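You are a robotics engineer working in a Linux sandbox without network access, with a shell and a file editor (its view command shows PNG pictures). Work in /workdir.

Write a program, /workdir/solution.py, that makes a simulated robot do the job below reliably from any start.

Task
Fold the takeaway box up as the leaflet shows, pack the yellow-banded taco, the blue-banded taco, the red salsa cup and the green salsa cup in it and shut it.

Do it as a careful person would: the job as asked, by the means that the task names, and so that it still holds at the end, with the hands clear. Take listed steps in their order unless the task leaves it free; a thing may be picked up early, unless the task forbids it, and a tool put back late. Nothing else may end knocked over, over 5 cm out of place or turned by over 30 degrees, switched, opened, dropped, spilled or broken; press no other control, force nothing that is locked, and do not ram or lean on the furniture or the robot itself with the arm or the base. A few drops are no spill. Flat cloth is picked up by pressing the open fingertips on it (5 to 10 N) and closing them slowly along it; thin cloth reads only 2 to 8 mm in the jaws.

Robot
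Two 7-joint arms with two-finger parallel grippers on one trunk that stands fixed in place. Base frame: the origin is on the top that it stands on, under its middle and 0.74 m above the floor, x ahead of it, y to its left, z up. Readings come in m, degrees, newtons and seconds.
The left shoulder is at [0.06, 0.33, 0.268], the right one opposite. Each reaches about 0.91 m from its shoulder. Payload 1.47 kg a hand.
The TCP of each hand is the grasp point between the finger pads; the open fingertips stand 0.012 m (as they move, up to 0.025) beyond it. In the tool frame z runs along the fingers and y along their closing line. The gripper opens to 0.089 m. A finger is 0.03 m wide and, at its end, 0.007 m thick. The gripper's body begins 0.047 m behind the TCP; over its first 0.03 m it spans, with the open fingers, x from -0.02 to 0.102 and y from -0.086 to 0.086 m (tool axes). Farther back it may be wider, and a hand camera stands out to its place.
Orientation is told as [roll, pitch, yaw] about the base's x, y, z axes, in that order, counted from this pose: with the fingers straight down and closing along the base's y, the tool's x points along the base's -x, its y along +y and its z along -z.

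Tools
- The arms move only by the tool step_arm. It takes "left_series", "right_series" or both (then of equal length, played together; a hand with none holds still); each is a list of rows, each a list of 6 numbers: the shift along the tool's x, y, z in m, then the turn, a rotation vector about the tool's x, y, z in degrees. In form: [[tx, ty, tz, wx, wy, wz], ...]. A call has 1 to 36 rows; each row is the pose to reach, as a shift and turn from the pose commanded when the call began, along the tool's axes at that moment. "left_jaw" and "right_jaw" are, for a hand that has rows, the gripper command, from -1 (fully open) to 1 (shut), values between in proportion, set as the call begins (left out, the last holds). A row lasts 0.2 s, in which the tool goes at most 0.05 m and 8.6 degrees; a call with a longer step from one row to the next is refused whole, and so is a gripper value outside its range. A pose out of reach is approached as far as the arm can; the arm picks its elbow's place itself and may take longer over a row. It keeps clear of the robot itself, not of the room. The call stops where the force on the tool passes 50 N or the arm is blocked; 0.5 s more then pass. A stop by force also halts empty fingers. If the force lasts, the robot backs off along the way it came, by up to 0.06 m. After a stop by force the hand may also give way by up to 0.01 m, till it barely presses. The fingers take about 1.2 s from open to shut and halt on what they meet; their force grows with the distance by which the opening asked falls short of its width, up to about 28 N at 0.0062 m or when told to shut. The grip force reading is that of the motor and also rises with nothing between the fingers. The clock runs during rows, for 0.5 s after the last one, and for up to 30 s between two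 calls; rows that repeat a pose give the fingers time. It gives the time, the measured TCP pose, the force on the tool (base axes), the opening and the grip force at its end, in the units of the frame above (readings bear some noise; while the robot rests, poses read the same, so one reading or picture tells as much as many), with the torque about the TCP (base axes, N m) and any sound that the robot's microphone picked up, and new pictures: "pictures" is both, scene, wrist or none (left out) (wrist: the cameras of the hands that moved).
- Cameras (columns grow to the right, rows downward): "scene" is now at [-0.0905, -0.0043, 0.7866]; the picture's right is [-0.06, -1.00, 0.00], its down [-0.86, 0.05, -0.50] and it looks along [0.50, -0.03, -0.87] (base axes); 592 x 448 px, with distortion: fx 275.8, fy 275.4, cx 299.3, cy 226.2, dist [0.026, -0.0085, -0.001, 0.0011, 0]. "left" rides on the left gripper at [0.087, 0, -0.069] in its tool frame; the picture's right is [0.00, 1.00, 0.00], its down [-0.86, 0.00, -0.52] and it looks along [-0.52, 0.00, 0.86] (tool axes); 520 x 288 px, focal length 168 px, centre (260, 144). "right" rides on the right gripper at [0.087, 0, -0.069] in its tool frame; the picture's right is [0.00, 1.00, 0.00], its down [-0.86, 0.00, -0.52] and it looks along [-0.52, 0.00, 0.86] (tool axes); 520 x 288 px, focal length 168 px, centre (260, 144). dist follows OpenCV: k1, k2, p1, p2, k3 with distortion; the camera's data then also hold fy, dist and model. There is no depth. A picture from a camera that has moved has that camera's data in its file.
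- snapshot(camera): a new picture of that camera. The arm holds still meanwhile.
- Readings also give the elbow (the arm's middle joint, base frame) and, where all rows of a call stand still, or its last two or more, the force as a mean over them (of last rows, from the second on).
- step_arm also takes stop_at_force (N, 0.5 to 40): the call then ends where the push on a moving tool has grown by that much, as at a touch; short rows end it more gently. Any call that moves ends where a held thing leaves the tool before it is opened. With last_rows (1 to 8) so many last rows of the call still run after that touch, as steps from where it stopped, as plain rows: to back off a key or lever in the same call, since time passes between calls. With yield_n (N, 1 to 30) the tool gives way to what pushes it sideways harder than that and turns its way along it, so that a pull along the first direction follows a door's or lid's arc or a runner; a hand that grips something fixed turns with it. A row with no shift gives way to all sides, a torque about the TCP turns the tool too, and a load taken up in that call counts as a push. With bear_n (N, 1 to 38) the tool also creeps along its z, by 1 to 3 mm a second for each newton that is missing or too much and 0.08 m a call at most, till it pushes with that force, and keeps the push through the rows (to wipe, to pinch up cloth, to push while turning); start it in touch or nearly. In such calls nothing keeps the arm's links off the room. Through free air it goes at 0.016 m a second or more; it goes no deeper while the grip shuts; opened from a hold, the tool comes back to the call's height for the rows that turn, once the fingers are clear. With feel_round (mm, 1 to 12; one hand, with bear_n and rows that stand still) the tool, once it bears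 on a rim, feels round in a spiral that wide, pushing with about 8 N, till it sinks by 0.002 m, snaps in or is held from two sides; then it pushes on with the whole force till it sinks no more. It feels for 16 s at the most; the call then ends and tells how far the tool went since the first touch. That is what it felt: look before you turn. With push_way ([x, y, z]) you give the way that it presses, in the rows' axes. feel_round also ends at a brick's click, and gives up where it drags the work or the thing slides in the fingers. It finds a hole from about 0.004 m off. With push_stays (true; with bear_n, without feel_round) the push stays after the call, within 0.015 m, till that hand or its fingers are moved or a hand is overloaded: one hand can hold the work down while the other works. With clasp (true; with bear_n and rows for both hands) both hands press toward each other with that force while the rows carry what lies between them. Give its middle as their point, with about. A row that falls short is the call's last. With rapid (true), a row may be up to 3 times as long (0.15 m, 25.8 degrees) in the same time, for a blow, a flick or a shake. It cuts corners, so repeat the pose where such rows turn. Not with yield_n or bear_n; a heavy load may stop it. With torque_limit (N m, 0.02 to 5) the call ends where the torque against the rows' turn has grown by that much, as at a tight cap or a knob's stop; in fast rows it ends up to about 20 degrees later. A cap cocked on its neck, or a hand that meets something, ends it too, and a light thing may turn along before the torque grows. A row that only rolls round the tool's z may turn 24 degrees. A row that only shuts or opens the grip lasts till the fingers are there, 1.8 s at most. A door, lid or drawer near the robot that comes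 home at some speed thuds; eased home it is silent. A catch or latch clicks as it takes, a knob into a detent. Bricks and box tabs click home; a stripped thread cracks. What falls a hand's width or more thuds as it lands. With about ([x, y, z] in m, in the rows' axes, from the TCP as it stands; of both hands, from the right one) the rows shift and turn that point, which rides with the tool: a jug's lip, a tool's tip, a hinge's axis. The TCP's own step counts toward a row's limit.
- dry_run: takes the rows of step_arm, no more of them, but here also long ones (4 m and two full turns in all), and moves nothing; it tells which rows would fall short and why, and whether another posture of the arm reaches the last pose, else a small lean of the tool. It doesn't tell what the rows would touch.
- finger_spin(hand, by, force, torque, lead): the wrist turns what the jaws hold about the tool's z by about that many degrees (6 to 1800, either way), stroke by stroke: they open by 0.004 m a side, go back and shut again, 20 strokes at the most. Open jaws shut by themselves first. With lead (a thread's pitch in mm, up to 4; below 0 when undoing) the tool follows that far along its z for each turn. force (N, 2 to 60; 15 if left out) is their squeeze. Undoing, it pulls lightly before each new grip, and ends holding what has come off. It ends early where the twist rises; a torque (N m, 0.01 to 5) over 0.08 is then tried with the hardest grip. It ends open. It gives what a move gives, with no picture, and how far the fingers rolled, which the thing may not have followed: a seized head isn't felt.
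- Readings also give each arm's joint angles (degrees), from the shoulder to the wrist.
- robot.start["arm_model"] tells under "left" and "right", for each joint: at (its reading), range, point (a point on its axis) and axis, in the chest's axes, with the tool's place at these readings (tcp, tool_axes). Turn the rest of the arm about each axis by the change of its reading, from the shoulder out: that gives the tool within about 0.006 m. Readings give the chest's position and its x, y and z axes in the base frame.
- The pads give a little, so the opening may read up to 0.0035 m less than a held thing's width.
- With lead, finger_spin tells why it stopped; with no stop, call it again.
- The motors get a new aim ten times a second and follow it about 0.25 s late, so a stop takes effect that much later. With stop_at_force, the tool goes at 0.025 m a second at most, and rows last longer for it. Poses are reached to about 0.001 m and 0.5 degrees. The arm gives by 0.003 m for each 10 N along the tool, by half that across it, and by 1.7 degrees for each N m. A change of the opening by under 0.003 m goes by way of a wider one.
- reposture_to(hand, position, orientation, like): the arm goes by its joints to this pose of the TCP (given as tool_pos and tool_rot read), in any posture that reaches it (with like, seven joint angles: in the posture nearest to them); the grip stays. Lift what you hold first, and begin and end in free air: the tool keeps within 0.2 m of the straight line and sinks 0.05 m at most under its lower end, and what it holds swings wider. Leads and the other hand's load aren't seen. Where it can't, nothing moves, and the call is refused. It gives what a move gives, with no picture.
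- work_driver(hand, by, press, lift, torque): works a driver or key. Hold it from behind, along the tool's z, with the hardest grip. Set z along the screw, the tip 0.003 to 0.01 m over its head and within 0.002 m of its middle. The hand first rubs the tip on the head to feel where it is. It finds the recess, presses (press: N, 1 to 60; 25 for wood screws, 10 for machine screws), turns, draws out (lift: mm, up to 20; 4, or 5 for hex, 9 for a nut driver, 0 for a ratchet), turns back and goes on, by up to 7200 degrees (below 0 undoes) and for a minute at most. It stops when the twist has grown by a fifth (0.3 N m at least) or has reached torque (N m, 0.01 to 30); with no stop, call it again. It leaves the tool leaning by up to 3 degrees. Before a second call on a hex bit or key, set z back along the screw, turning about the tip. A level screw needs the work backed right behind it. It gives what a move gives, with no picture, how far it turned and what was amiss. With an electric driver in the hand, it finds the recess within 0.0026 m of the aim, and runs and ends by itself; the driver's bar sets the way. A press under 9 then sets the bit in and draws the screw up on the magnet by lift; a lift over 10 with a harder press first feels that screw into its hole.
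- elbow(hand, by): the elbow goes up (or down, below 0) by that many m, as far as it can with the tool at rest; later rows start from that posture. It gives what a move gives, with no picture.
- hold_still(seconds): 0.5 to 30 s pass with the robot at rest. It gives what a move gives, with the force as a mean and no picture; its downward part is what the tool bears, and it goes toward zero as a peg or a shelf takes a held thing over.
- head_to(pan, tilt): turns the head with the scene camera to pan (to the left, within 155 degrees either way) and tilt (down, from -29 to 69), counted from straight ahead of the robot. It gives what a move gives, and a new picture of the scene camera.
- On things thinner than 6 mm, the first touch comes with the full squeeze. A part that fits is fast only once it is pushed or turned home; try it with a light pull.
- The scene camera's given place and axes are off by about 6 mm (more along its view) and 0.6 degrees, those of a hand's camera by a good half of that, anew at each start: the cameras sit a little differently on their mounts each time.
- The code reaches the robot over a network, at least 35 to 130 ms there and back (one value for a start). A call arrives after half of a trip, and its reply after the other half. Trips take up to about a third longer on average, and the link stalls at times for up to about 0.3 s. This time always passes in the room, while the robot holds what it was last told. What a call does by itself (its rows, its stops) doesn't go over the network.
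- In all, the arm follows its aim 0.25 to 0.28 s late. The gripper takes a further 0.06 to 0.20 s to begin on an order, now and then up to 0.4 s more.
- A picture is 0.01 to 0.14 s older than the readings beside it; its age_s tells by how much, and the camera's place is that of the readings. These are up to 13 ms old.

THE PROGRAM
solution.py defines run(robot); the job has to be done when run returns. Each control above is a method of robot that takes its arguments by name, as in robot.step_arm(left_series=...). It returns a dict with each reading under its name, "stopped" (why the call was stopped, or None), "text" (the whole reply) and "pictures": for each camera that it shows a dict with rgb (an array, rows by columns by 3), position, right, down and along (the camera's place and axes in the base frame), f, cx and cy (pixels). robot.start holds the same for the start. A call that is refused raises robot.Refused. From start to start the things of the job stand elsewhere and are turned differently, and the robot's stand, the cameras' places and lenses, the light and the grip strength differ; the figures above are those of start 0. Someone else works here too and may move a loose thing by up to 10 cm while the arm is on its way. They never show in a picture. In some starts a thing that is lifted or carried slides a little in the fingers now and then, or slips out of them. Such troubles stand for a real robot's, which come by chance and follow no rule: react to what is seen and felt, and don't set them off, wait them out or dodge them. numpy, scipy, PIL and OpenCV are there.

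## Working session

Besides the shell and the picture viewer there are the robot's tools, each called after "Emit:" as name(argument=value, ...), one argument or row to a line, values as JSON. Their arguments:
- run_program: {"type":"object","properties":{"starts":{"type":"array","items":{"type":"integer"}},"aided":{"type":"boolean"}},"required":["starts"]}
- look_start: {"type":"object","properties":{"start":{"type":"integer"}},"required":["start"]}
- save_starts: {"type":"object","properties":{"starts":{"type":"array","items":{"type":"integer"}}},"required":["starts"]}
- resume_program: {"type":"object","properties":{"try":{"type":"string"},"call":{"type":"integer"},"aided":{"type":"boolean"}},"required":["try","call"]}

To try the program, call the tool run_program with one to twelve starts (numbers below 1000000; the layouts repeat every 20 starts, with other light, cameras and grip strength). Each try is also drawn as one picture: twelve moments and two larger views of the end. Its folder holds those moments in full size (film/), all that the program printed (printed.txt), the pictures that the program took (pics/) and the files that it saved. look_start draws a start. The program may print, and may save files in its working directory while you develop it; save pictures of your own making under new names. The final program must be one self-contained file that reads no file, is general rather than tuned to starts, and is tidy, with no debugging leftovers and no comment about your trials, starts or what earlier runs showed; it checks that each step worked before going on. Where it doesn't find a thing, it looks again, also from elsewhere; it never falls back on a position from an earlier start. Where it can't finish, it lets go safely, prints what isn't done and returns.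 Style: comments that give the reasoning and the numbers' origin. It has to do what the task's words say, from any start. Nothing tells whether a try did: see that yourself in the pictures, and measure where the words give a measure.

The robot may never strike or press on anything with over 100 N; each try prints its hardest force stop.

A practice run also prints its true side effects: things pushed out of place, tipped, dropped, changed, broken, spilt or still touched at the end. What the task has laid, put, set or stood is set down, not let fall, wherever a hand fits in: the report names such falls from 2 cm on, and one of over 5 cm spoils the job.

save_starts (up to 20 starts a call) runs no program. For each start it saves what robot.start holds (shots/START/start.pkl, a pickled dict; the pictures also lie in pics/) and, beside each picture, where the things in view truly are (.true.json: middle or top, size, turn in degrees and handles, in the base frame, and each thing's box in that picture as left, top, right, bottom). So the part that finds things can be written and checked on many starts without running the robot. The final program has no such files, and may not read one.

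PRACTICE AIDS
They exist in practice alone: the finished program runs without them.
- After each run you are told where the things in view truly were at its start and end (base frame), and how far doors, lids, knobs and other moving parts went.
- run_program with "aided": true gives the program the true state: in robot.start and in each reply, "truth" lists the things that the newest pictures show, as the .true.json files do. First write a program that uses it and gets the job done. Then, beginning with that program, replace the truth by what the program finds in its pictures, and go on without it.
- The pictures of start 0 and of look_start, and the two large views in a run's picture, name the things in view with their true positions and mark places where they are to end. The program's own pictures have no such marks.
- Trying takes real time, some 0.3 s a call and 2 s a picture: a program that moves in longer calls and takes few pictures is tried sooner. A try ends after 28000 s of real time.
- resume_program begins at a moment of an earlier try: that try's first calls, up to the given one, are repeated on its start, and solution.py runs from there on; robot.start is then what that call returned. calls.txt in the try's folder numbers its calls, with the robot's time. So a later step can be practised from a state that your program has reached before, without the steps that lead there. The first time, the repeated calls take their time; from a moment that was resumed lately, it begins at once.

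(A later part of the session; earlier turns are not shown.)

```bash
cd /workdir; cat src/20_vision.py
```

```text
# ---------------------------------------------------------------------------- seeing the card

CARD_TINT = np.array([0.23, 0.34])  # ln(R/G) and ln(G/B) of lit card under neutral light


def ramp(values, middle, width):
    """A soft threshold, from -1 to 1."""
    return np.clip((values - middle) / width, -1, 1)


class Camera:
    """What is learnt about a camera: its error on the mount, and its colour cast."""

    def __init__(self, shift, tilt):
        self.error = np.zeros(6)  # shift and rotation vector in the camera's own axes
        self.doubt = np.repeat([shift, tilt], 3)
        self.cast = np.zeros(2)


class View:
    """One picture, with maps that tell card, cloth and hidden parts from one another."""

    def __init__(self, camera, picture):
        self.camera, self.picture = camera, picture
        self.rgb = picture['rgb'].astype(np.float32)
        self.axes = np.array([picture[k] for k in ('right', 'down', 'along')], float)
        self.focal = np.array([picture['f'], picture.get('fy', picture['f'])])
        self.centre = np.array([picture['cx'], picture['cy']])
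        self.size = np.array(self.rgb.shape[1::-1])
        self.sort_pixels()

    def sort_pixels(self):
        """Colour ratios do not change with shade, so the pixels are sorted by them.

        ln(R/G) is 0.15 or more on card and under 0 on the green and white cloth. ln(G/B) is
        0.3 or more on card, 0.2 on the floor and under 0.12 on the white robot. The fingers
        are nearly black. Where robot or fingers are, the card may be hidden.
        """
        logs = np.log(cv2.GaussianBlur(self.rgb, (0, 0), 0.6) + 3)
        self.red = logs[..., 0] - logs[..., 1] - np.float32(self.camera.cast[0])
        self.warm = logs[..., 1] - logs[..., 2] - np.float32(self.camera.cast[1])
        self.light = np.exp(logs.max(2))
        self.light /= np.median(self.light)
        hidden = (self.light < 0.36) | ((self.warm < 0.11) & (np.abs(self.red) < 0.11))
        hidden = cv2.morphologyEx(hidden.astype(np.uint8), cv2.MORPH_OPEN, np.ones((4, 4)))
        self.shown = 1 - cv2.dilate(hidden, np.ones((5, 5))).astype(np.float32)
        self.card = np.minimum(ramp(self.red, 0.08, 0.05), ramp(self.warm, 0.265, 0.04))
        self.card *= self.shown

    @property
    def place(self):
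        return self.picture['position'] + self.camera.error[:3] @ self.axes

    def project(self, points):
        """Pixels of base frame points. What lies behind the camera lands far outside."""
        seen = (points - self.place) @ (self.axes.T @ turned(self.camera.error[3:]))
        flat = np.clip(seen[..., :2] / np.maximum(seen[..., 2:], 0.01), -30, 30)
        if self.picture.get('dist') is not None:
            k1, k2, p1, p2, k3 = self.picture['dist']
            x, y = flat[..., 0], flat[..., 1]
            r = np.minimum(x * x + y * y, 2.5)  # the lens model holds only inside the picture
            grow = 1 + k1 * r + k2 * r ** 2 + k3 * r ** 3
            flat = np.stack([x * grow + 2 * p1 * x * y + p2 * (r + 2 * x * x),
                             y * grow + p1 * (r + 2 * y * y) + 2 * p2 * x * y], -1)
        return flat * self.focal + self.centre

    def ray(self, pixel):
        """The direction of a pixel; two corrections take up the lens and the mount."""
        aim = np.array(pixel, float)
        for _ in range(3):
            ray = unit(np.r_[(aim - self.centre) / self.focal, 1] @ self.axes)
            aim += pixel - self.project(self.place + ray)
        return ray

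    def paint(self, faces):
        """The mask of the pixels that these polygons of the base frame cover."""
        mask = np.zeros(self.size[::-1], np.uint8)
        if not faces:
            return mask
        corners = np.round(self.project(np.vstack(faces)) * 16).astype(np.int32)
        for polygon in np.split(corners, np.cumsum([len(face) for face in faces[:-1]])):
            cv2.fillPoly(mask, [polygon], 1, shift=4)
        return mask


def sample(image, pixels):
    """An image's values at an array (rows by columns by 2) of pixels; 0 outside it."""
    return cv2.remap(image, pixels.astype(np.float32), None, cv2.INTER_LINEAR)


def cover(views, card):
    """Pixels of card that the model covers, less the pixels of anything else that it covers."""
    faces = card.faces()
    masks = [view.paint(faces) for view in views]
    return sum(cv2.mean(v.card, mask)[0] * cv2.countNonZero(mask) for v, mask in zip(views, masks))


def outline_marks(view, card):
    """Points of the model's silhouette: panel, point on the blank, pixel, outward normal."""
    names, flats, places, ahead = [], [], [], []
    for name, (rotation, shift) in card.frames().items():
        points, ways = RIMS[name]
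        both = np.stack([points - [0, 0, HALF_THICK], points + [0, 0, HALF_THICK]])
        names += [name] * len(points)
        flats.append(both)
        places.append(both @ rotation.T + shift)
        ahead.append((both[0] + 0.001 * ways) @ rotation.T + shift)
    flats, pixels = np.concatenate(flats, 1), view.project(np.concatenate(places, 1))
    along = view.project(np.vstack(ahead)) - pixels[0]
    pace = np.linalg.norm(along, axis=1) + 1e-9
    normals = along[:, ::-1] * [1, -1] / pace[:, None]
    mask = view.paint(card.faces()).astype(np.float32)
    every, marks = np.arange(len(names)), []
    for outward in (normals, -normals):
        # Of the card's two faces the one that reaches farther out makes the silhouette.
        face = (pixels * outward).sum(-1).argmax(0)
        pixel = pixels[face, every]
        across = sample(mask, pixel[:, None] + outward[:, None] * np.array([-3, 1.8, 4])[:, None])
        keep = (across[:, 0] > 0.5) & (across[:, 1:].max(1) < 0.5) & (pace > 0.15)
        keep &= ((pixel > 5) & (pixel < view.size - 6)).all(1)
        marks.append((np.array(names)[keep], flats[face, every][keep], pixel[keep], outward[keep]))
    return [np.concatenate(part) for part in zip(*marks)]


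def find_edges(view, pixels, normals, reach):
    """How far along each normal the card ends (NaN where it does not), and which are in sight."""
    steps = np.arange(-reach - 4, reach + 4.1, 0.5)
    lines = pixels[:, None] + normals[:, None] * steps[:, None]
    card, colour = sample(view.card, lines), sample(view.rgb, lines)
    # Three pixels of card followed by three of something else make a step of 1.
    step = cv2.filter2D(card, -1, np.array([[1.0] * 6 + [0] * 3 + [-1.0] * 6]) / 12)
    best = 8 + (step - 0.25 * np.abs(steps) / reach)[:, 8:-8].argmax(1)
    rows = np.arange(len(pixels))
    # Colour ratios are blurred; the sharpest change of colour near by gives the exact place.
    slope = np.linalg.norm(np.gradient(colour, axis=1), axis=2)
    weights = (slope * np.exp(-((steps - steps[best][:, None]) / 2) ** 2)) ** 4 + 1e-9
    offsets = (weights * steps).sum(1) / weights.sum(1)
    in_sight = sample(view.shown, lines)[:, np.abs(steps) <= 3].min(1) > 0.5
    return np.where(step[rows, best] > 0.6, offsets, np.nan), in_sight


def fit_outline(views, card, doubt, cameras=(), reaches=(10, 7, 5, 3, 3, 2)):
    """Gauss-Newton fit of the model's silhouette to the card's edges in all views.

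    doubt gives the values that are free, each with how far it may be off. The errors of the
    given cameras are fitted along with them. Returns the card, and the share of its outline
    in sight that has an edge within 1.5 pixels.
    """
    card, keys = Card(card), list(doubt)
    spread = np.concatenate([[doubt[k] for k in keys]] + [c.doubt for c in cameras])
    prior = np.concatenate([[card[k] for k in keys]] + [np.zeros(6) for c in cameras])
    values = np.concatenate([[card[k] for k in keys]] + [c.error for c in cameras])

    def apply(values):
        card.update(zip(keys, values))
        for camera, error in zip(cameras, values[len(keys):].reshape(-1, 6)):
            camera.error = error

    def misses(values, matches):
        apply(values)
        frames, out = card.frames(), []
        rotations, shifts = (np.array(part) for part in zip(*frames.values()))
        for view, panel, flats, targets, normals in matches:
            points = np.einsum('nij,nj->ni', rotations[panel], flats) + shifts[panel]
            out.append(((view.project(points) - targets) * normals).sum(1))
        return np.concatenate(out)

    agreed = 0.0
    for reach in reaches:
        matches, in_sight = [], 0
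        for view in views:
            names, flats, pixels, normals = outline_marks(view, card)
            if len(names):
                offsets, shown = find_edges(view, pixels, normals, reach)
                found = np.isfinite(offsets)
                panel = np.array([list(PANELS).index(name) for name in names])
                targets = pixels + normals * offsets[:, None]
                matches.append((view, *(a[found] for a in (panel, flats, targets, normals))))
                in_sight += (shown | found).sum()
        if in_sight < 50:
            return card, 0.0
        miss = misses(values, matches)
        slopes = np.array([misses(values + nudge, matches) - miss
                           for nudge in np.diag(spread * 0.01)]).T / 0.01
        change = np.zeros(len(values))
        for _ in range(4):
            # Neighbouring marks share their errors, so each counts as good to 2 pixels only.
            weights = 0.25 / (1 + ((miss + slopes @ change) / (0.35 * reach)) ** 2)
            change = -np.linalg.solve((slopes.T * weights) @ slopes + np.eye(len(values)),
                                      slopes.T @ (weights * miss) + (values - prior) / spread)
        values = values + change * spread
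        agreed = (np.abs(misses(values, matches)) < 1.5).sum() / in_sight
    return card, agreed


def scan(views, card, key, values):
    """The card with one fold set to the value that covers best; a far one must do better."""
    scores = [cover(views, card.but({key: v})) - 1.5 * abs(v - card[key]) for v in values]
    return card.but({key: values[int(np.argmax(scores))]})


def grid(middle, spans, steps):
    """All combinations of values round a middle, as rows."""
    lines = [m + np.arange(-round(r / s), round(r / s) + 1) * s
             for m, r, s in zip(middle, spans, steps)]
    return np.stack(np.meshgrid(*lines), -1).reshape(-1, len(lines))


def placed(points, places):
    """The points (rows) put at each of the places (rows of x, y, turn)."""
    rotations = turned(np.outer(places[:, 2], [0, 0, 1]))
    return points @ rotations.transpose(0, 2, 1) + (places * [1, 1, 0])[:, None]


def search(views, card, shift, turn):
    """The card moved, by up to shift and turn, to where most of it lies on card pixels."""
    points = card.but({'x': 0, 'y': 0, 'turn': 0}).cloud()[::17]
    best = [card['x'], card['y'], card['turn']]
    for spans, steps in (((shift, shift, turn), (0.015, 0.015, 7.5)),
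                         ((0.012, 0.012, 6), (0.004, 0.004, 2))):
        places = grid(best, spans, steps)
        scores = [sum(sample(v.card, v.project(placed(points, part))).sum(1) for v in views)
                  for part in np.array_split(places, len(places) // 1000 + 1)]
        best = places[np.concatenate(scores).argmax()]
    return card.but(dict(zip(('x', 'y', 'turn'), best)))


def track(views, card, worked, loose):
    """Fit the card. Worked folds may be anywhere, loose ones near their last angle."""
    for key in worked:
        card = scan(views, card, key, np.arange(-60, 125, 6))
    doubt = {key: 8 if key in worked else 2 for key in FOLDS if key in loose or key in worked}
    return fit_outline(views, card, {'x': 0.02, 'y': 0.02, 'turn': 6, **doubt})


def learn_cast(views, card):
    """Measure each camera's colour cast on the flat blank, and sort the pixels anew."""
    for camera in {view.camera for view in views}:
        tints = []
        for view in views:
            if view.camera is camera:
                inside = cv2.erode(view.paint(card.faces()), np.ones((7, 7))) > 0
                inside &= (view.shown > 0) & (view.red > 0.08)
                tints.append(np.c_[view.red[inside], view.warm[inside]])
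        if sum(map(len, tints)) > 500:
            camera.cast += np.median(np.vstack(tints), 0) - CARD_TINT
    for view in views:
        view.sort_pixels()


def table_edge(views, card):
    """The x at which the green cloth ends, or None.

    The cloth hangs down beyond the edge, so only cameras over the table are asked.
    """
    xs, ys = np.arange(0.25, 0.55, 0.001), np.arange(-0.4, 0.4, 0.005)
    table = np.stack([*np.meshgrid(xs, ys), np.zeros((len(ys), len(xs)))], -1)
    ends = []
    for view in views:
        pixels = view.project(table)
        clear = view.shown * (1 - cv2.dilate(view.paint(card.faces()), np.ones((5, 5))))
        cloth = sample(ramp(-view.red, -0.08, 0.05) * clear, pixels)
        step = cv2.filter2D(cloth, -1, np.array([[1.0] * 10 + [0] + [-1.0] * 10]) / 20)
        end = xs[step.argmax(1)]
        ends += list(end[(step.max(1) > 0.7) & (end > view.place[0])])
    return np.median(ends) if len(ends) > 20 else None


# ---------------------------------------------------------------------------- seeing the food

TACOS = ('yellow-banded taco', 'blue-banded taco')
CUPS = ('red salsa cup', 'green salsa cup')
TACO_SIZE = np.array([0.104, 0.039, 0.028])  # measured in top views; the band is 24 mm wide
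CUP_WIDTH, CUP_HEIGHT = 0.045, 0.030  # the lid: a 30 mm disc of colour in a white ring


def taco_model():
    """Points on a taco, a bar with round ends, their normals, and which are on the band."""
    x, angle = grid((0, 90), (0.049, 130), (0.0027, 10)).T
    slim = np.sqrt(1 - (np.maximum(np.abs(x) - 0.034, 0) / 0.018) ** 2)
    normals = np.c_[0 * x, np.cos(np.radians(angle)), np.sin(np.radians(angle))]
    points = normals * slim[:, None] * TACO_SIZE / 2 + np.c_[x, 0 * x, 0 * x + TACO_SIZE[2] / 2]
    return points, normals, np.abs(x) < 0.012


def cup_model():
    """Points on a cup's lid, their normals, and which are on the coloured disc."""
    flat = grid((0, 0), (0.022, 0.022), (0.002, 0.002))
    radius = np.linalg.norm(flat, axis=1)
    flat, radius = flat[radius < CUP_WIDTH / 2], radius[radius < CUP_WIDTH / 2]
    points = np.c_[flat, np.full(len(flat), CUP_HEIGHT)]
    return points, np.tile([0, 0, 1.0], (len(flat), 1)), radius < 0.015


FOOD_MODELS = {**dict.fromkeys(TACOS, taco_model()), **dict.fromkeys(CUPS, cup_model())}


def food_maps(view, name):
    """Where the food's own colour is, and where its foil or white ring may be (-1 to 1).

    The limits lie about half way between each colour's ratios and those of card and cloth.
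    """
    red, warm = view.red, view.warm
    colour = {
        'yellow': np.minimum(ramp(warm, 0.8, 0.15), ramp(-np.abs(red - 0.28), -0.25, 0.1)),
        'blue': np.minimum(ramp(-warm, 0.08, 0.1), ramp(-red, 0.15, 0.1)),
        'red': np.minimum(ramp(red, 0.35, 0.1), ramp(red - warm, 0.25, 0.1)),
        'green': np.minimum(ramp(warm, 0.52, 0.08), ramp(-red, 0.12, 0.08)),
    }[re.match(r'\w+', name).group()]
    colour = np.minimum(colour, ramp(view.light, 0.25, 0.05))
    # Foil and ring are grey or white: less warm than card and less green than the cloth.
    rest = np.minimum(ramp(-warm, -0.33, 0.08), -colour)
    rest = np.minimum(rest, ramp(red + 0.5 * (0.2 - warm), 0.0 if name in TACOS else -0.1, 0.04))
    return colour, rest


def match_food(view, name, maps, clear, place, height):
    """Refine a rough place (x, y, turn). Returns it, and how well colour and rest agree."""
    points, normals, coloured = FOOD_MODELS[name]
    turns = (90, 12, 3) if name in TACOS else (0, 0, 0)
    for shift, turn in zip((0.012, 0.003, 0.001), turns):
        places = grid(place, (shift, shift, turn), (shift / 2, shift / 2, min(turn / 3, 15) or 1))
        at = placed(points + [0, 0, height], places)
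        # Each point counts by the area that it shows to the camera.
        facing = (placed(normals, places * [0, 0, 1]) * (view.place - at)).sum(2).clip(0)
        pixels = view.project(at)
        # What a wall hides counts neither way, but a food that is mostly hidden cannot score.
        weights = facing * sample(clear, pixels)
        scores = np.array([(sample(image, pixels) * weights)[:, part].sum(1)
                           / (0.8 * weights + 0.2 * facing + 1e-9)[:, part].sum(1)
                           for image, part in zip(maps, (coloured, ~coloured))])
        best = scores.sum(0).argmax()
        place = places[best]
    return place, scores[:, best]


def inside(card, point):
    """Whether a point lies over the box's floor, between its walls."""
    return bool((np.abs(card.to_box(np.r_[point[:2], 0])[:2]) < [0.0625, 0.09]).all())


def find_food(views, name, card, edge):
    """Where a food stands (x, y, turn), on the table or in the box, or None.

    Each patch of its colour that is over the table and of about its size (a band or a lid
    shows 2 to 12 square cm) is tried against its model. The good match seen from nearest wins.
    """
    best, best_rank = None, 0.0
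    for view in views:
        maps = food_maps(view, name)
        _, _, stats, middles = cv2.connectedComponentsWithStats((maps[0] > 0).astype(np.uint8))
        for pixels, middle in zip(stats[1:, cv2.CC_STAT_AREA], middles[1:]):
            if pixels < 15:
                continue
            ray = view.ray(middle)
            point = view.place + ray * (0.027 - view.place[2]) / min(ray[2], -1e-3)
            depth = (point - view.place) @ view.axes[2]
            area = pixels * (depth / view.focal[0]) ** 2 * (ray @ view.axes[2])
            on_table = -0.15 < point[0] < edge + 0.04 and abs(point[1]) < 0.65
            # A ray flatter than 25 degrees may pass over the table to things beyond it.
            if ray[2] > -0.42 or not on_table or not 0.00012 < area < 0.0016:
                continue
            clear = 1 - view.paint(card.faces(between=(view.place, point))).astype(np.float32)
            place, scores = match_food(view, name, maps, clear, [*point[:2], 0],
                                       2 * HALF_THICK * inside(card, point))
            rank = scores.mean() ** 3 * math.sqrt(pixels)
            if scores[0] > 0.35 and scores[1] > 0.15 and rank > best_rank:
                best, best_rank = place, rank
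    return best
```

```bash
cd /workdir; cat src/30_hands.py src/40_route.py
```

```text
# ---------------------------------------------------------------------------- the hands
#
# A pose is [x, y, z, yaw, lean_x, lean_y]: the TCP, the hand's turn about its fingers, and how
# far its wrist leans toward +x and +y. The left hand has its camera at the back at yaw 0,
# forward at 180 and outward at 270; the right hand has the same at the negative yaws. Yaws are
# never wrapped, so that a path between two of them stays within the wrist's range.

FINGERS_DOWN = np.diag([-1.0, 1.0, -1.0])
OPEN = 0.089
FAR_SIDE = np.array([-0.015, 0, 0])  # a finger's narrow side away from the camera (half of 30 mm)
FINGER_BACK = np.array([0, 0.0045, 0])  # a point on the back of a shut fingertip


class Upset(Exception):
    """A step cannot go on as planned: the hands draw back, look, and try again."""


def tool_axes(poses):
    """The tool's axes (as columns) at a pose, or at each of an array of them."""
    zero = 0 * poses[..., 3]
    lean = turned(np.stack([-poses[..., 5], poses[..., 4], zero], -1))
    return lean @ turned(np.stack([zero, zero, poses[..., 3]], -1)) @ FINGERS_DOWN


def pose_of(position, axes, near_yaw):
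    up = -axes[:, 2]
    aslant = np.hypot(*up[:2])
    lean = up[:2] / max(aslant, 1e-9) * math.degrees(math.atan2(aslant, up[2]))
    rest = tool_axes(np.r_[0, 0, 0, 0, lean]).T @ axes
    yaw = -math.degrees(math.atan2(rest[1, 0], rest[0, 0]))
    return np.r_[position, near_yaw + wrapped(yaw - near_yaw), lean]


def finger_length(width):
    """How far the fingertips stand beyond the TCP: they swing on links of 55 mm, from 12 mm
    beyond it when open to 25 mm when nearly shut."""
    return math.sqrt(0.055 ** 2 - (width / 2 - 0.009) ** 2) - 0.030


def tip_pose(tip, yaw, lean, width, offset=(0, 0, 0)):
    """The pose that puts the fingertips' middle, plus an offset in tool axes, at a point."""
    pose = np.r_[tip, yaw, lean].astype(float)
    pose[:3] -= tool_axes(pose) @ (np.array([0, 0, finger_length(width)]) + offset)
    return pose


def raised(pose, height):
    return pose + [0, 0, height, 0, 0, 0]


def rows_for(start, path):
    """Rows of step_arm for a path. Past half a turn the rotation vector keeps its direction."""
    axes, rows, last = tool_axes(start), [], np.zeros(3)
    for pose in path:
        turn = Rotation.from_matrix(axes.T @ tool_axes(pose)).as_rotvec(degrees=True)
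        long_way = turn * (1 - 360 / max(np.linalg.norm(turn), 1e-9))
        last = turn if np.linalg.norm(turn - last) <= np.linalg.norm(long_way - last) else long_way
        rows.append([*axes.T @ (pose - start)[:3], *last])
    return rows


class Hand:
    """One arm. Its rows count from the pose last commanded, which is kept as aim."""

    def __init__(self, job, name):
        self.job, self.name, self.side = job, name, SIDE[name]
        self.shoulder = np.array([0.06, 0.33 * self.side, 0.268])
        self.aim, self.aim_known = self.pose, True
        self.laden = False

    @property
    def other(self):
        return self.job.hands[OTHER[self.name]]

    def reading(self, key):
        return self.job.reply.get(f'{self.name}_{key}')

    @property
    def pose(self):
        """The measured pose. The wrist's last joint tells which of the equal yaws it has."""
        position = np.array(self.reading('tool_pos'))
        axes = Rotation.from_euler('xyz', self.reading('tool_rot'), degrees=True).as_matrix()
        yaw = self.bearing(position) + self.side * (180 + self.reading('joint angles')[6])
        return pose_of(position, axes @ FINGERS_DOWN, yaw)

    @property
    def force(self):
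        """The force on the tool in the box's axes; the mean where there is one."""
        mean = self.reading('mean force')
        return self.job.card.axes.T @ (self.reading('force') if mean is None else mean)

    @property
    def width(self):
        return self.reading('width')

    @property
    def grip(self):
        return self.reading('grasp_force')

    def bearing(self, point):
        return math.degrees(math.atan2(point[1] - self.shoulder[1], point[0] - self.shoulder[0]))

    def miss(self, pose):
        """What to add to a pose to make up for the 1 to 3 mm by which the arm stands off it."""
        return np.clip(pose - self.pose, -0.003, 0.003) * [1, 1, 1, 0, 0, 0]

    def go(self, path, width=None, pace=0.045, spin=8, rest=0, touch=None):
        """Move through a pose or a list of them, at most pace m and spin degrees a row, and
        stay for rest rows. With touch (N) stop there, and return whether that happened."""
        poses, ahead = [self.aim, *np.atleast_2d(path)], []
        for a, b in zip(poses, poses[1:]):
            rows = max(np.linalg.norm((b - a)[:3]) / pace, np.linalg.norm((b - a)[3:]) / spin)
            ahead += list(np.linspace(a, b, max(1, math.ceil(rows - 1e-6)) + 1)[1:])
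        ahead += ahead[-1:] * rest
        order = {}
        if width is not None:
            order[f'{self.name}_jaw'] = float(np.clip(1 - 2 * width / OPEN, -1, 1))
        if touch is not None:
            order['stop_at_force'] = touch
        part, ahead = ahead[:36], ahead[36:]
        order[f'{self.name}_series'] = rows_for(self.aim, part)
        reply = self.job.note(self.job.robot.step_arm(**order))
        if reply['stopped']:
            others_aim = self.other.aim
            for hand in (self, self.other):
                hand.aim, hand.aim_known = hand.pose, False
            if 'left the tool' in reply['stopped'] and not self.laden:
                # Card that slides off open fingers also ends a call. The stop takes the other
                # hand's push away, so that is put back before going on.
                self.other.go(others_aim)
                done = min(int(re.search(r'row (\d+)', reply['text']).group(1)), len(part))
                return self.go(part[done - 1:] + ahead, width, touch=touch)
            if touch is not None and 'left the tool' not in reply['stopped']:
                return True
            raise Upset(f'the {self.name} hand was stopped: {reply["stopped"]}')
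        self.aim = part[-1]
        if 'out of reach' in reply['text']:
            self.aim, self.aim_known = self.pose, False
            if np.linalg.norm((self.aim - part[-1])[:3]) > 0.008:
                raise Upset(f'the {self.name} hand cannot reach its place')
        return bool(ahead) and self.go(ahead, width, touch=touch)

    def feel_to(self, path, touch=15, rest=1):
        """Go slowly through what should be free air; a touch there ends the step."""
        if self.go(path, touch=touch, rest=rest):
            raise Upset(f'the {self.name} hand met something')

    def jaws(self, width, rest=4):
        self.go(self.aim, width, rest=rest)

    def travel(self, goal, width=None, load=(), **options):
        """Go to a pose by a way that clears the box, the food and the robot itself."""
        room = Room(self, max(width or 0, self.width), load)
        self.go(route(room, self.aim, goal), width, **options)

    def reaches(self, path):
        text = self.job.robot.dry_run(**{f'{self.name}_series': rows_for(self.aim, path)})['text']
        return 'fall short' not in text

    def take_aim(self):
        """After a stop the commanded pose is known only roughly; set it anew, in free air."""
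        if not self.aim_known:
            angles = Rotation.from_matrix(tool_axes(self.aim) @ FINGERS_DOWN).as_euler('xyz', True)
            self.job.note(self.job.robot.reposture_to(
                hand=self.name, position=self.aim[:3].tolist(), orientation=angles.tolist(),
                like=list(self.reading('joint angles'))))
            self.aim_known = True

    def hold_down(self, pose, force):
        """Set the fingertips on the card at this pose and press with that force (N).

        The arm gives about 0.33 mm for each newton, and under load its tip creeps away from
        the shoulder by 0.15 mm for each; both are put in beforehand, the rest by feel.
        """
        first = min(force, 18)
        creep = unit((self.shoulder - pose[:3])[:2]) * 0.00015 * first
        self.feel_to(raised(pose, 0.005))
        self.go(pose + [*creep, -0.00033 * first, 0, 0, 0], pace=0.003, rest=2)
        if self.pose[2] > pose[2] + 0.005:
            raise Upset('the holding hand did not get down to the card')
        # Open fingers are stiffer, and are not to be pushed sideways: they would fold in.
        give = np.array([0.00042] * 3 if self.width < 0.05 else [0, 0, 0.00018])
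        for _ in range(6):
            error = (self.force - [0, 0, force]) * give
            if (np.abs(error) <= 2.5 * give).all():
                break
            error[:2] *= self.force[2] > 5
            shift = self.job.card.axes @ np.clip(error, -0.006, 0.006)
            self.go(self.aim + np.r_[shift, 0, 0, 0], pace=0.003, rest=2)
        if self.force[2] < 0.6 * force:
            raise Upset('the holding hand found nothing to press on')

    def lift_off(self, *then):
        """End a push straight upward, so that the card is not dragged along."""
        pose = self.pose
        self.go([pose, raised(pose, 0.004)], pace=0.006)
        self.go([raised(pose, 0.05), *then])


# ---------------------------------------------------------------------------- ways through the air


def hand_balls(width):
    """Balls (x, y, z, radius in tool axes) that enclose a hand; the last one is the wrist."""
    tip, balls = finger_length(width), []
    for s in (1, -1):
        balls += [(0, s * (width / 2 + 0.003), tip - 0.012, 0.015),  # fingertip
                  (0, s * (width / 2 + 0.006), tip - 0.04, 0.016),  # finger
                  (0, s * (width / 2 + 0.025), -0.055, 0.02),  # knuckle
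                  (0, s * 0.028, -0.065, 0.03)]  # palm
    return np.array(balls + [(0.092, 0, -0.086, 0.026), (0.055, 0, -0.11, 0.02),  # camera
                             (0, 0, -0.11, 0.05), (-0.035, 0, -0.10, 0.028), (0, 0, -0.18, 0.04),
                             (0, 0, -0.25, 0.055)])


def arm_balls(hand, poses, width, load=()):
    """Middles and radii of the balls of load, hand and (the last two) forearm at each pose."""
    balls = np.vstack([*load, hand_balls(width)])
    middles = poses[:, None, :3] + balls[:, :3] @ tool_axes(poses).transpose(0, 2, 1)
    wrists = middles[:, -1]
    toward = hand.shoulder - wrists
    toward[:, 2] = np.maximum(toward[:, 2], 0) + 0.05  # the elbow stays above the wrist
    toward /= np.linalg.norm(toward, axis=1, keepdims=True)
    forearms = wrists[:, None] + toward[:, None] * [[0.07], [0.14]]
    return np.concatenate([middles, forearms], 1), np.r_[balls[:, 3], 0.055, 0.05]


def food_balls(name, place):
    """Balls that enclose a food standing at (x, y, turn)."""
    return [np.r_[place[:2] + along * heading(place[2]), 0.013, 0.024]
            for along in ((-0.032, 0, 0.032) if name in TACOS else (0,))]


def rod_distance(points, start, end):
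    start, along = np.array(start, float), np.subtract(end, start)
    share = np.clip((points - start) @ along / (along @ along), 0, 1)
    return np.linalg.norm(points - start - share[..., None] * along, axis=-1)


class Room:
    """What one hand has to keep clear of; the robot does not keep its hands apart by itself."""

    def __init__(self, hand, width, load=(), skip=None):
        self.hand, self.width, self.load = hand, width, load
        self.card = cKDTree(hand.job.card.cloud())
        middles, radii = arm_balls(hand.other, hand.other.aim[None], hand.other.width)
        things = [np.c_[middles[0], radii]]
        for name, place in hand.job.food.items():
            things += food_balls(name, place) if name != skip else []
        self.things = np.vstack(things)

    def gaps(self, poses, table=True):
        """The least clearance at each pose. The arm's own limits count as obstacles too."""
        middles, radii = arm_balls(self.hand, poses, self.width, self.load)
        to_things = np.linalg.norm(middles[:, :, None] - self.things[:, :3], axis=-1)
        free = np.minimum.reduce([
            self.card.query(middles, distance_upper_bound=0.1)[0],
            (to_things - self.things[:, 3]).min(-1),
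            rod_distance(middles, (0, 0, 0), (-0.03, 0, 0.8)) - 0.03,  # the head's post
            rod_distance(middles, (0.045, 0, 0), (0.045, 0, 0.08)) - 0.03,  # and its foot
            middles[..., 2] + (0.01 if table else 1)])
        for hand in (self.hand, self.hand.other):
            column = rod_distance(middles[:, :-2], hand.shoulder * [1, 1, 0], hand.shoulder)
            free[:, :-2] = np.minimum(free[:, :-2], column - 0.072)
        # The elbow lets the wrist be 0.215 to 0.66 m from the shoulder, and the wrist rolls
        # 175 degrees either way from the arm's own direction.
        arm = middles[:, -3] - self.hand.shoulder
        length = np.linalg.norm(arm, axis=1)
        roll = poses[:, 3] - np.degrees(np.arctan2(arm[:, 1], arm[:, 0])) - 180 * self.hand.side
        return np.minimum.reduce([(free - radii).min(1), length - 0.215, 0.66 - length,
                                  (175 - np.abs(roll)) * 0.002])


def turn_lean(poses, way):
    """Poses with the lean turned by the yaw; between such poses a hand keeps its tilt."""
    poses = np.array(poses, float)
    lean = (poses[..., 4] + 1j * poses[..., 5]) * np.exp(1j * way * np.radians(poses[..., 3]))
    poses[..., 4], poses[..., 5] = lean.real, lean.imag
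    return poses


def route(room, start, goal, margin=0.022):
    """A short way by two points that keeps the margin where it can (a cross-entropy search).

    With a load the way is also kept low, and the hand's tilt steady.
    """
    laden = len(room.load) > 0
    ends = turn_lean([start, goal], -1)
    shares = np.linspace(0, 1, 11)[1:, None]

    def corners(vias):
        both = np.broadcast_to(ends, (len(vias), 2, 6))
        return np.concatenate([both[:, :1], vias, both[:, 1:]], 1)

    def costs(vias):
        points = corners(vias)
        legs = np.diff(points, axis=1)
        poses = turn_lean(points[:, :-1, None] + legs[:, :, None] * shares, 1)
        gaps = room.gaps(poses.reshape(-1, 6)).reshape(poses.shape[:3])
        lengths = np.linalg.norm(legs * [1, 1, 1, 0.001, 0.002, 0.002], axis=2, keepdims=True)
        toll = 1 + (np.maximum(0, margin - gaps) / 0.004) ** 2 + 15 * laden * poses[..., 2]
        return ((lengths / len(shares) + 0.003) * toll).sum((1, 2)), gaps.min((1, 2))

    best = straight = ends[0] + (ends[1] - ends[0]) * np.array([[1], [2]]) / 3
    (lowest,), (gap,) = costs(best[None])
    enough = min(0.012, room.gaps(np.array([start, goal])).min() - 0.002)
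    dice = np.random.default_rng(0)
    for attempt in range(5 if gap < margin else 0):
        middle = straight
        spread = np.array([0.08, 0.08, 0.06, 45] + [0 if laden else 12] * 2) * (1 + attempt / 3)
        for _ in range(14):
            vias = middle + spread * dice.standard_normal((80, 2, 6))
            cost, gaps = costs(vias)
            top = np.argsort(cost)[:10]
            middle, spread = vias[top].mean(0), (spread + vias[top].std(0)) / 2
            if cost[top[0]] < lowest:
                best, lowest, gap = vias[top[0]], cost[top[0]], gaps[top[0]]
        if gap >= enough:
            break
    points = corners(best[None])[0]
    path = [np.linspace(a, b, int(abs(b[3] - a[3]) / 15) + 2)[1:]
            for a, b in zip(points, points[1:])]
    return list(turn_lean(np.vstack(path), 1))
```

```bash
cd /workdir; cat src/50_job.py src/70_food.py
```

```text
# ---------------------------------------------------------------------------- keeping track

LOCKED_SIDE = {'outer': 90, 'rim': 89, 'inner': 91, 'front ear': 90, 'back ear': 90}
# X and Y of each food in the box. The tacos lie from front to back, a finger's room apart.
SPOTS = dict(zip(TACOS + CUPS, [(-0.004, -0.04), (-0.004, 0.013), (-0.029, 0.042), (0.021, 0.042)]))
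GOOD_FIT, FAIR_FIT = 0.85, 0.7  # shares of the card's outline that have to match


class Job:
    """The robot, and all that is known of the box and the food."""

    def __init__(self, robot):
        self.robot, self.reply = robot, robot.start
        self.hands = {name: Hand(self, name) for name in HANDS}
        self.left, self.right = self.hands['left'], self.hands['right']
        # The mounts' errors, as given for the robot: 6 mm and 0.6 degrees, half that on a hand.
        self.cameras = {'scene': Camera(0.006, 0.6), 'left': Camera(0.0035, 0.35),
                        'right': Camera(0.0035, 0.35)}
        self.card = self.seen_card = Card({'x': 0.25})  # a stand-in till the blank is found
        self.worked = []  # folds bent since the last look
        self.tabs = dict.fromkeys(HANDS, 0)  # how many tabs of each side are home
        self.edge = None  # x of the table's far edge
        self.food = {}  # name: (x, y, turn), of what stands on the table
        self.packed = {}  # name: (X, Y), of what is in the box
        self.clicks = 0

    @property
    def locked(self):
        return [side for side, tabs in self.tabs.items() if tabs >= 2]

    def note(self, reply):
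        self.reply = reply
        self.clicks += reply['text'].count('click')
        return reply

    def wait(self, seconds):
        self.note(self.robot.hold_still(seconds=seconds))

    def pose(self, tip, yaw, lean_x=0, lean_y=0, width=0.0, offset=(0, 0, 0)):
        """As tip_pose, with point, yaw and lean given in the box frame."""
        return tip_pose(self.card.to_base(np.array(tip, float)), yaw + self.card['turn'],
                        self.card.axes[:2, :2] @ [lean_x, lean_y], width, offset)

    def expect(self, changes):
        """Note what a step should have done; the next look starts from there."""
        self.card = self.card.but(changes)
        self.worked += [key for key in changes if key in FOLDS]

    def look(self, *cameras):
        return [View(self.cameras[name], self.robot.snapshot(camera=name)['pictures'][name])
                for name in cameras or self.cameras]

    def refit(self, views):
        """Fit the card as expected; failing that, search for it and doubt every fold."""
        held = [f'{side} {fold}' for side in self.locked for fold in LOCKED_SIDE]
        loose = [key for key in FOLDS if key not in held]
        card = track(views, self.card, [], [])[0]
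        fits = [track(views, card, [key for key in loose if key in self.worked], loose)]
        for guess in (self.card, self.seen_card):
            if max(agreed for _, agreed in fits) < GOOD_FIT:
                card = track(views, search(views, guess, 0.135, 45), [], [])[0]
                fits.append(track(views, card, loose, loose))
        return max(fits, key=lambda fit: fit[1])

    def sight(self, hand, name):
        return find_food(self.look(hand.name), name, self.card, self.edge)

    def note_place(self, name, place):
        """A food counts as packed once it is seen on its spot in the folded box."""
        if place is None:
            return
        spot = self.card.to_box(np.r_[place[:2], 0])[:2]
        askew = name in TACOS and abs(wrapped(place[2] - self.card['turn'], 180)) > 20
        if len(self.locked) == 2 and np.abs(spot - SPOTS[name]).max() < 0.014 and not askew:
            self.packed[name] = spot
            self.food.pop(name, None)
        else:
            self.food[name] = place

    def note_food(self, views):
        for name in TACOS + CUPS:
            if name not in self.packed:
                self.note_place(name, find_food(views, name, self.card, self.edge))


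def watch_pose(hand, back=0.0):
    """Ahead of the box and to its side, with the camera looking down and back at it."""
    card, s = hand.job.card, hand.side
    tip = [max(card['x'], 0.29) + 0.06, card['y'] + (0.15 + back) * s, 0.18 + back]
    return tip_pose(tip, 225 * s, [15.5, 15.5 * s], OPEN)


def stand_by(hand, pose):
    """Bring a hand to a pose in free air and open it, which clears its camera's view."""
    if np.abs((hand.aim - pose) * [1, 1, 1, 0.002, 0.002, 0.002]).max() > 0.02:
        hand.travel(pose, rest=2)
    hand.take_aim()
    if hand.width < OPEN - 0.004:
        hand.jaws(OPEN)


def stand_aside(hand):
    stand_by(hand, watch_pose(hand) + [0, 0.08 * hand.side, 0, 0, 0, 0])


def review(first):
    """Draw both hands back, this one first, and see where the box is and how it is folded."""
    job = first.job
    for back in (0.0, 0.07):
        for hand in (first, first.other):
            stand_by(hand, watch_pose(hand, back))
        views = job.look()
        card, agreed = job.refit(views)
        if agreed > FAIR_FIT:
            job.card = job.seen_card = card
            job.worked = []
            job.note_food(views)
            return
    raise GiveUp('the box cannot be made out')


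def box_moved(hand):
    """Whether the box has been moved since the last look; if so its new place is noted."""
    job = hand.job
    views = job.look(hand.name, 'scene')
    here, agreed = track(views, job.card, [], [])
    there, rival = track(views, search(views, job.card, 0.12, 30), [], [])
    found = there if rival > agreed + 0.1 else here
    shift = np.linalg.norm(found.origin - job.card.origin)
    moved = shift > 0.008 or abs(found['turn'] - job.card['turn']) > 4
    if moved and max(agreed, rival) > 0.5:
        job.card = found
    return job.card is found


def confirm(hand):
    """Just before a first touch, see that the box is still where it was."""
    if box_moved(hand):
        raise Upset('the box has been moved')


def survey(job):
    """Find the blank, the table's edge and the food, and calibrate the cameras on the blank.

    A camera's error on its mount turns with the hand and the blank's place does not, so views
    at several yaws tell the two apart.
    """
    # The hand that is farther over on the other's side clears the middle first.
    for hand in sorted(job.hands.values(), key=lambda hand: hand.side * hand.aim[1]):
        stand_by(hand, np.array([0.40, 0.28 * hand.side, 0.26, 180 * hand.side, 0, 0]))
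    job.robot.head_to(pan=0, tilt=62)
    views = job.look()
    job.card = search(views, job.card, 0.21, 75)
    for hand in job.hands.values():
        s = hand.side
        stand_by(hand, np.array([0.31, job.card['y'] / 2 + 0.15 * s, 0.17, 270 * s, 0, 15 * s]))
    views += job.look(*HANDS)
    for hand in job.hands.values():
        s = hand.side
        stand_by(hand, np.array([0.33, job.card['y'] / 2 + 0.20 * s, 0.21, 150 * s, 12, 15 * s]))
    views += job.look(*HANDS)
    for hand in job.hands.values():
        stand_by(hand, watch_pose(hand))
    views += job.look()
    learn_cast(views, job.card)
    card, agreed = fit_outline(views, job.card, {'x': 0.02, 'y': 0.02, 'turn': 6},
                               list(job.cameras.values()))
    edge = table_edge(views, card)
    if agreed > GOOD_FIT and edge is not None:
        job.card = job.seen_card = card
        job.edge = edge
        job.note_food(views)


def look_for(job, name):
    """Look for a food from over each part of the table in turn."""
    for x, y in ((0.36, 0.44), (0.32, 0.16), (0.44, 0.30)):
        for hand in (job.right, job.left) if name in TACOS else (job.left, job.right):
            stand_aside(hand.other)
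            stand_by(hand, np.array([x, y * hand.side, 0.27, 180 * hand.side, 8, 0]))
            job.note_food(job.look(hand.name, 'scene'))
            if name in job.food or name in job.packed:
                return
    raise GiveUp(f'the {name} cannot be found')


# ---------------------------------------------------------------------------- packing the food
#
# A grasp is (toward, tilt, roll): the heading on which the hand has its camera, the wrist's lean
# that way, and its lean to the left of that. The food goes into the box with the same grasp and
# the camera to the front; a tilt of 12 degrees or more keeps the hand off the upright lid.


def food_width(name):
    return TACO_SIZE[1] if name in TACOS else CUP_WIDTH


def grasp_pose(hand, name, foot, toward, tilt, roll):
    """The pose that holds a food which stands at foot: a taco by its middle, a cup by its rim.

    For a taco the lowest corner of the 30 mm wide fingers stays 3.5 mm above the table.
    """
    low = 0.0035 + 0.015 * heading(tilt)[1] + 0.02 * heading(abs(roll))[1]
    tip_z, held_z = (low, TACO_SIZE[2] / 2) if name in TACOS else (0.016, 0.028)
    lean = tilt * heading(toward) + roll * heading(toward + 90)
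    tip = foot + np.r_[(tip_z - held_z) * np.tan(np.radians(lean)), tip_z]
    easiest = hand.bearing(foot) + 180 * hand.side
    return tip_pose(tip, easiest + wrapped(toward + 180 - easiest), lean, food_width(name))


def foot_of(job, place):
    return np.r_[place[:2], 2 * HALF_THICK * inside(job.card, place)]


def go_over(hand, name):
    """Go over a food with the most upright grasp that has room and is within reach."""
    job, opening = hand.job, food_width(name) + 0.024
    place = job.food[name]
    if name in TACOS:
        ways = itertools.product((place[2], place[2] + 180), (12, 20, 28), (0, -8, 8, -15, 15))
    else:
        ways = itertools.product(range(0, 360, 15), (12, 20, 28), (0,))
    grasps = np.array(list(ways), float)
    poses = np.array([grasp_pose(hand, name, foot_of(job, place), *grasp) for grasp in grasps])
    room = Room(hand, opening, skip=name)
    gaps = np.minimum(room.gaps(poses, table=False), room.gaps(raised(poses, 0.09)))
    costs = (grasps[:, 1] + 3 * np.abs(grasps[:, 2]) + 2000 * np.maximum(0.03 - gaps, 0)
             + 0.05 * np.abs(poses[:, 3] - 180 * hand.side))
    for best in np.argsort(costs)[:8]:
        path = route(Room(hand, opening), hand.aim, raised(poses[best], 0.09))
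        if hand.reaches(path + [poses[best]]):
            hand.go(path, opening, rest=2)
            return grasps[best]
    raise Upset(f'the {name} is out of reach')


def close_in(hand, name):
    """Bring the open fingers round a food. Returns the grasp.

    It is looked at from 90 mm up and again with the fingertips just above it; if it is not
    where it was, the approach begins anew.
    """
    job = hand.job
    for _ in range(3):
        toward, tilt, roll = go_over(hand, name)
        for height in (0.035, 0.0):
            was, place = job.food.pop(name), job.sight(hand, name)
            if place is None:
                raise Upset(f'the {name} is gone')
            job.food[name] = place
            twist = wrapped(place[2] - toward, 180) if name in TACOS else 0
            if np.linalg.norm((place - was)[:2]) > 0.015 or abs(twist) > 15:
                break
            toward += twist
            pose = grasp_pose(hand, name, foot_of(job, place), toward, tilt, roll)
            if not height:
                miss = hand.miss(hand.aim)
                hand.go(raised(pose + miss, 0.035))
                hand.feel_to(pose + miss, 6)
                return toward, tilt, roll
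            hand.go(raised(pose, height), pace=0.02, rest=2)
    raise Upset(f'the {name} does not stay in one place')


def squeeze(hand, name):
    """Grip just hard enough, and try the hold with a small lift.

    The grip grows by about 3.5 N for each mm of opening asked too little. A taco gets 7 N,
    since its shell is brittle, and a cup 13 N. The fingers cannot make small changes in place,
    so they open before each new try.
    """
    pose, width = hand.aim, food_width(name)
    wanted, ask = (7, width - 0.0012) if name in TACOS else (13, width - 0.004)
    for _ in range(5):
        hand.jaws(ask)
        if hand.width < width - 0.003 and hand.grip < 3:
            break
        if hand.grip > wanted - 2:
            hand.laden = True
            hand.go(raised(pose, 0.012), pace=0.006, rest=3)
            if hand.grip > wanted - 3:
                return
            hand.go(pose, pace=0.006, rest=1)
            hand.laden = False
        ask -= min((wanted - hand.grip) / 3500, 0.0015)
        hand.jaws(width + 0.009, 2)
    raise Upset(f'the {name} is not between the fingers')


def set_down(hand, name, pose):
    """Lower a food till it stands, and let go of it. A touch much too early is something else."""
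    hand.feel_to(raised(pose + hand.miss(hand.aim), 0.016), 5, rest=0)
    hand.go(raised(hand.aim, -0.016), touch=4, rest=1)
    hand.laden = False
    hand.jaws(food_width(name) + 0.007, 3)
    hand.go(raised(hand.aim, 0.09), pace=0.03)
    hand.take_aim()


def pack(job, name):
    """Fetch a food, put it on its spot in the box and see that it is there."""
    if not job.packed:
        # All of the floor has to be on the table, as far as the robot's own body allows.
        bring_to(job, min(job.card['x'], max(job.edge - 0.065, 0.315)))
    if name not in job.food:
        look_for(job, name)
    if name in job.packed:
        return
    hand = job.left if job.food[name][1] > job.card['y'] else job.right
    stand_aside(hand.other)
    grasp = close_in(hand, name)
    pose, place = hand.aim, job.food[name]
    balls = np.array(food_balls(name, place))
    load = np.c_[(balls[:, :3] - pose[:3]) @ tool_axes(pose), balls[:, 3]]
    squeeze(hand, name)
    del job.food[name]
    try:
        hand.go(raised(pose, 0.03), pace=0.015)
        for _ in range(3):
            foot = job.card.to_base([*SPOTS[name], 2 * HALF_THICK])
            goal = grasp_pose(hand, name, foot, job.card['turn'], *grasp[1:])
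            hand.travel(raised(goal, 0.08), load=load, pace=0.03, rest=2)
            if not box_moved(hand):
                break
        if hand.grip < 2:
            raise Upset(f'the {name} has slipped out')
        set_down(hand, name, goal)
    except Upset:
        if hand.laden and hand.grip > 2:
            hand.travel(raised(pose, 0.04), load=load, pace=0.03, rest=2)
            set_down(hand, name, pose)
        raise
    hand.jaws(OPEN)
    job.note_place(name, job.sight(hand, name))
    review(hand)


def push_tacos(job):
    """Slide both tacos 35 mm toward the right wall, which makes room for the cups.

    They end 8 mm from that wall, so that the lid's wing still fits in.
    """
    hand, name = job.right, TACOS[1]

    def at(y, z):
        return job.pose([SPOTS[name][0], y, z], -180, 12)

    stand_aside(hand.other)
    hand.travel(at(0.053, 0.10), 0, rest=2)
    confirm(hand)
    hand.feel_to(at(0.053, 0.012), 6)
    hand.go(at(0.0135, 0.012), pace=0.008, rest=1)
    hand.go([at(0.02, 0.012), at(0.02, 0.11)], pace=0.03)
    hand.jaws(OPEN)
    place = job.sight(hand, name)
    if place is not None:
        job.packed[name] = job.card.to_box(np.r_[place[:2], 0])[:2]
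    review(hand)
```

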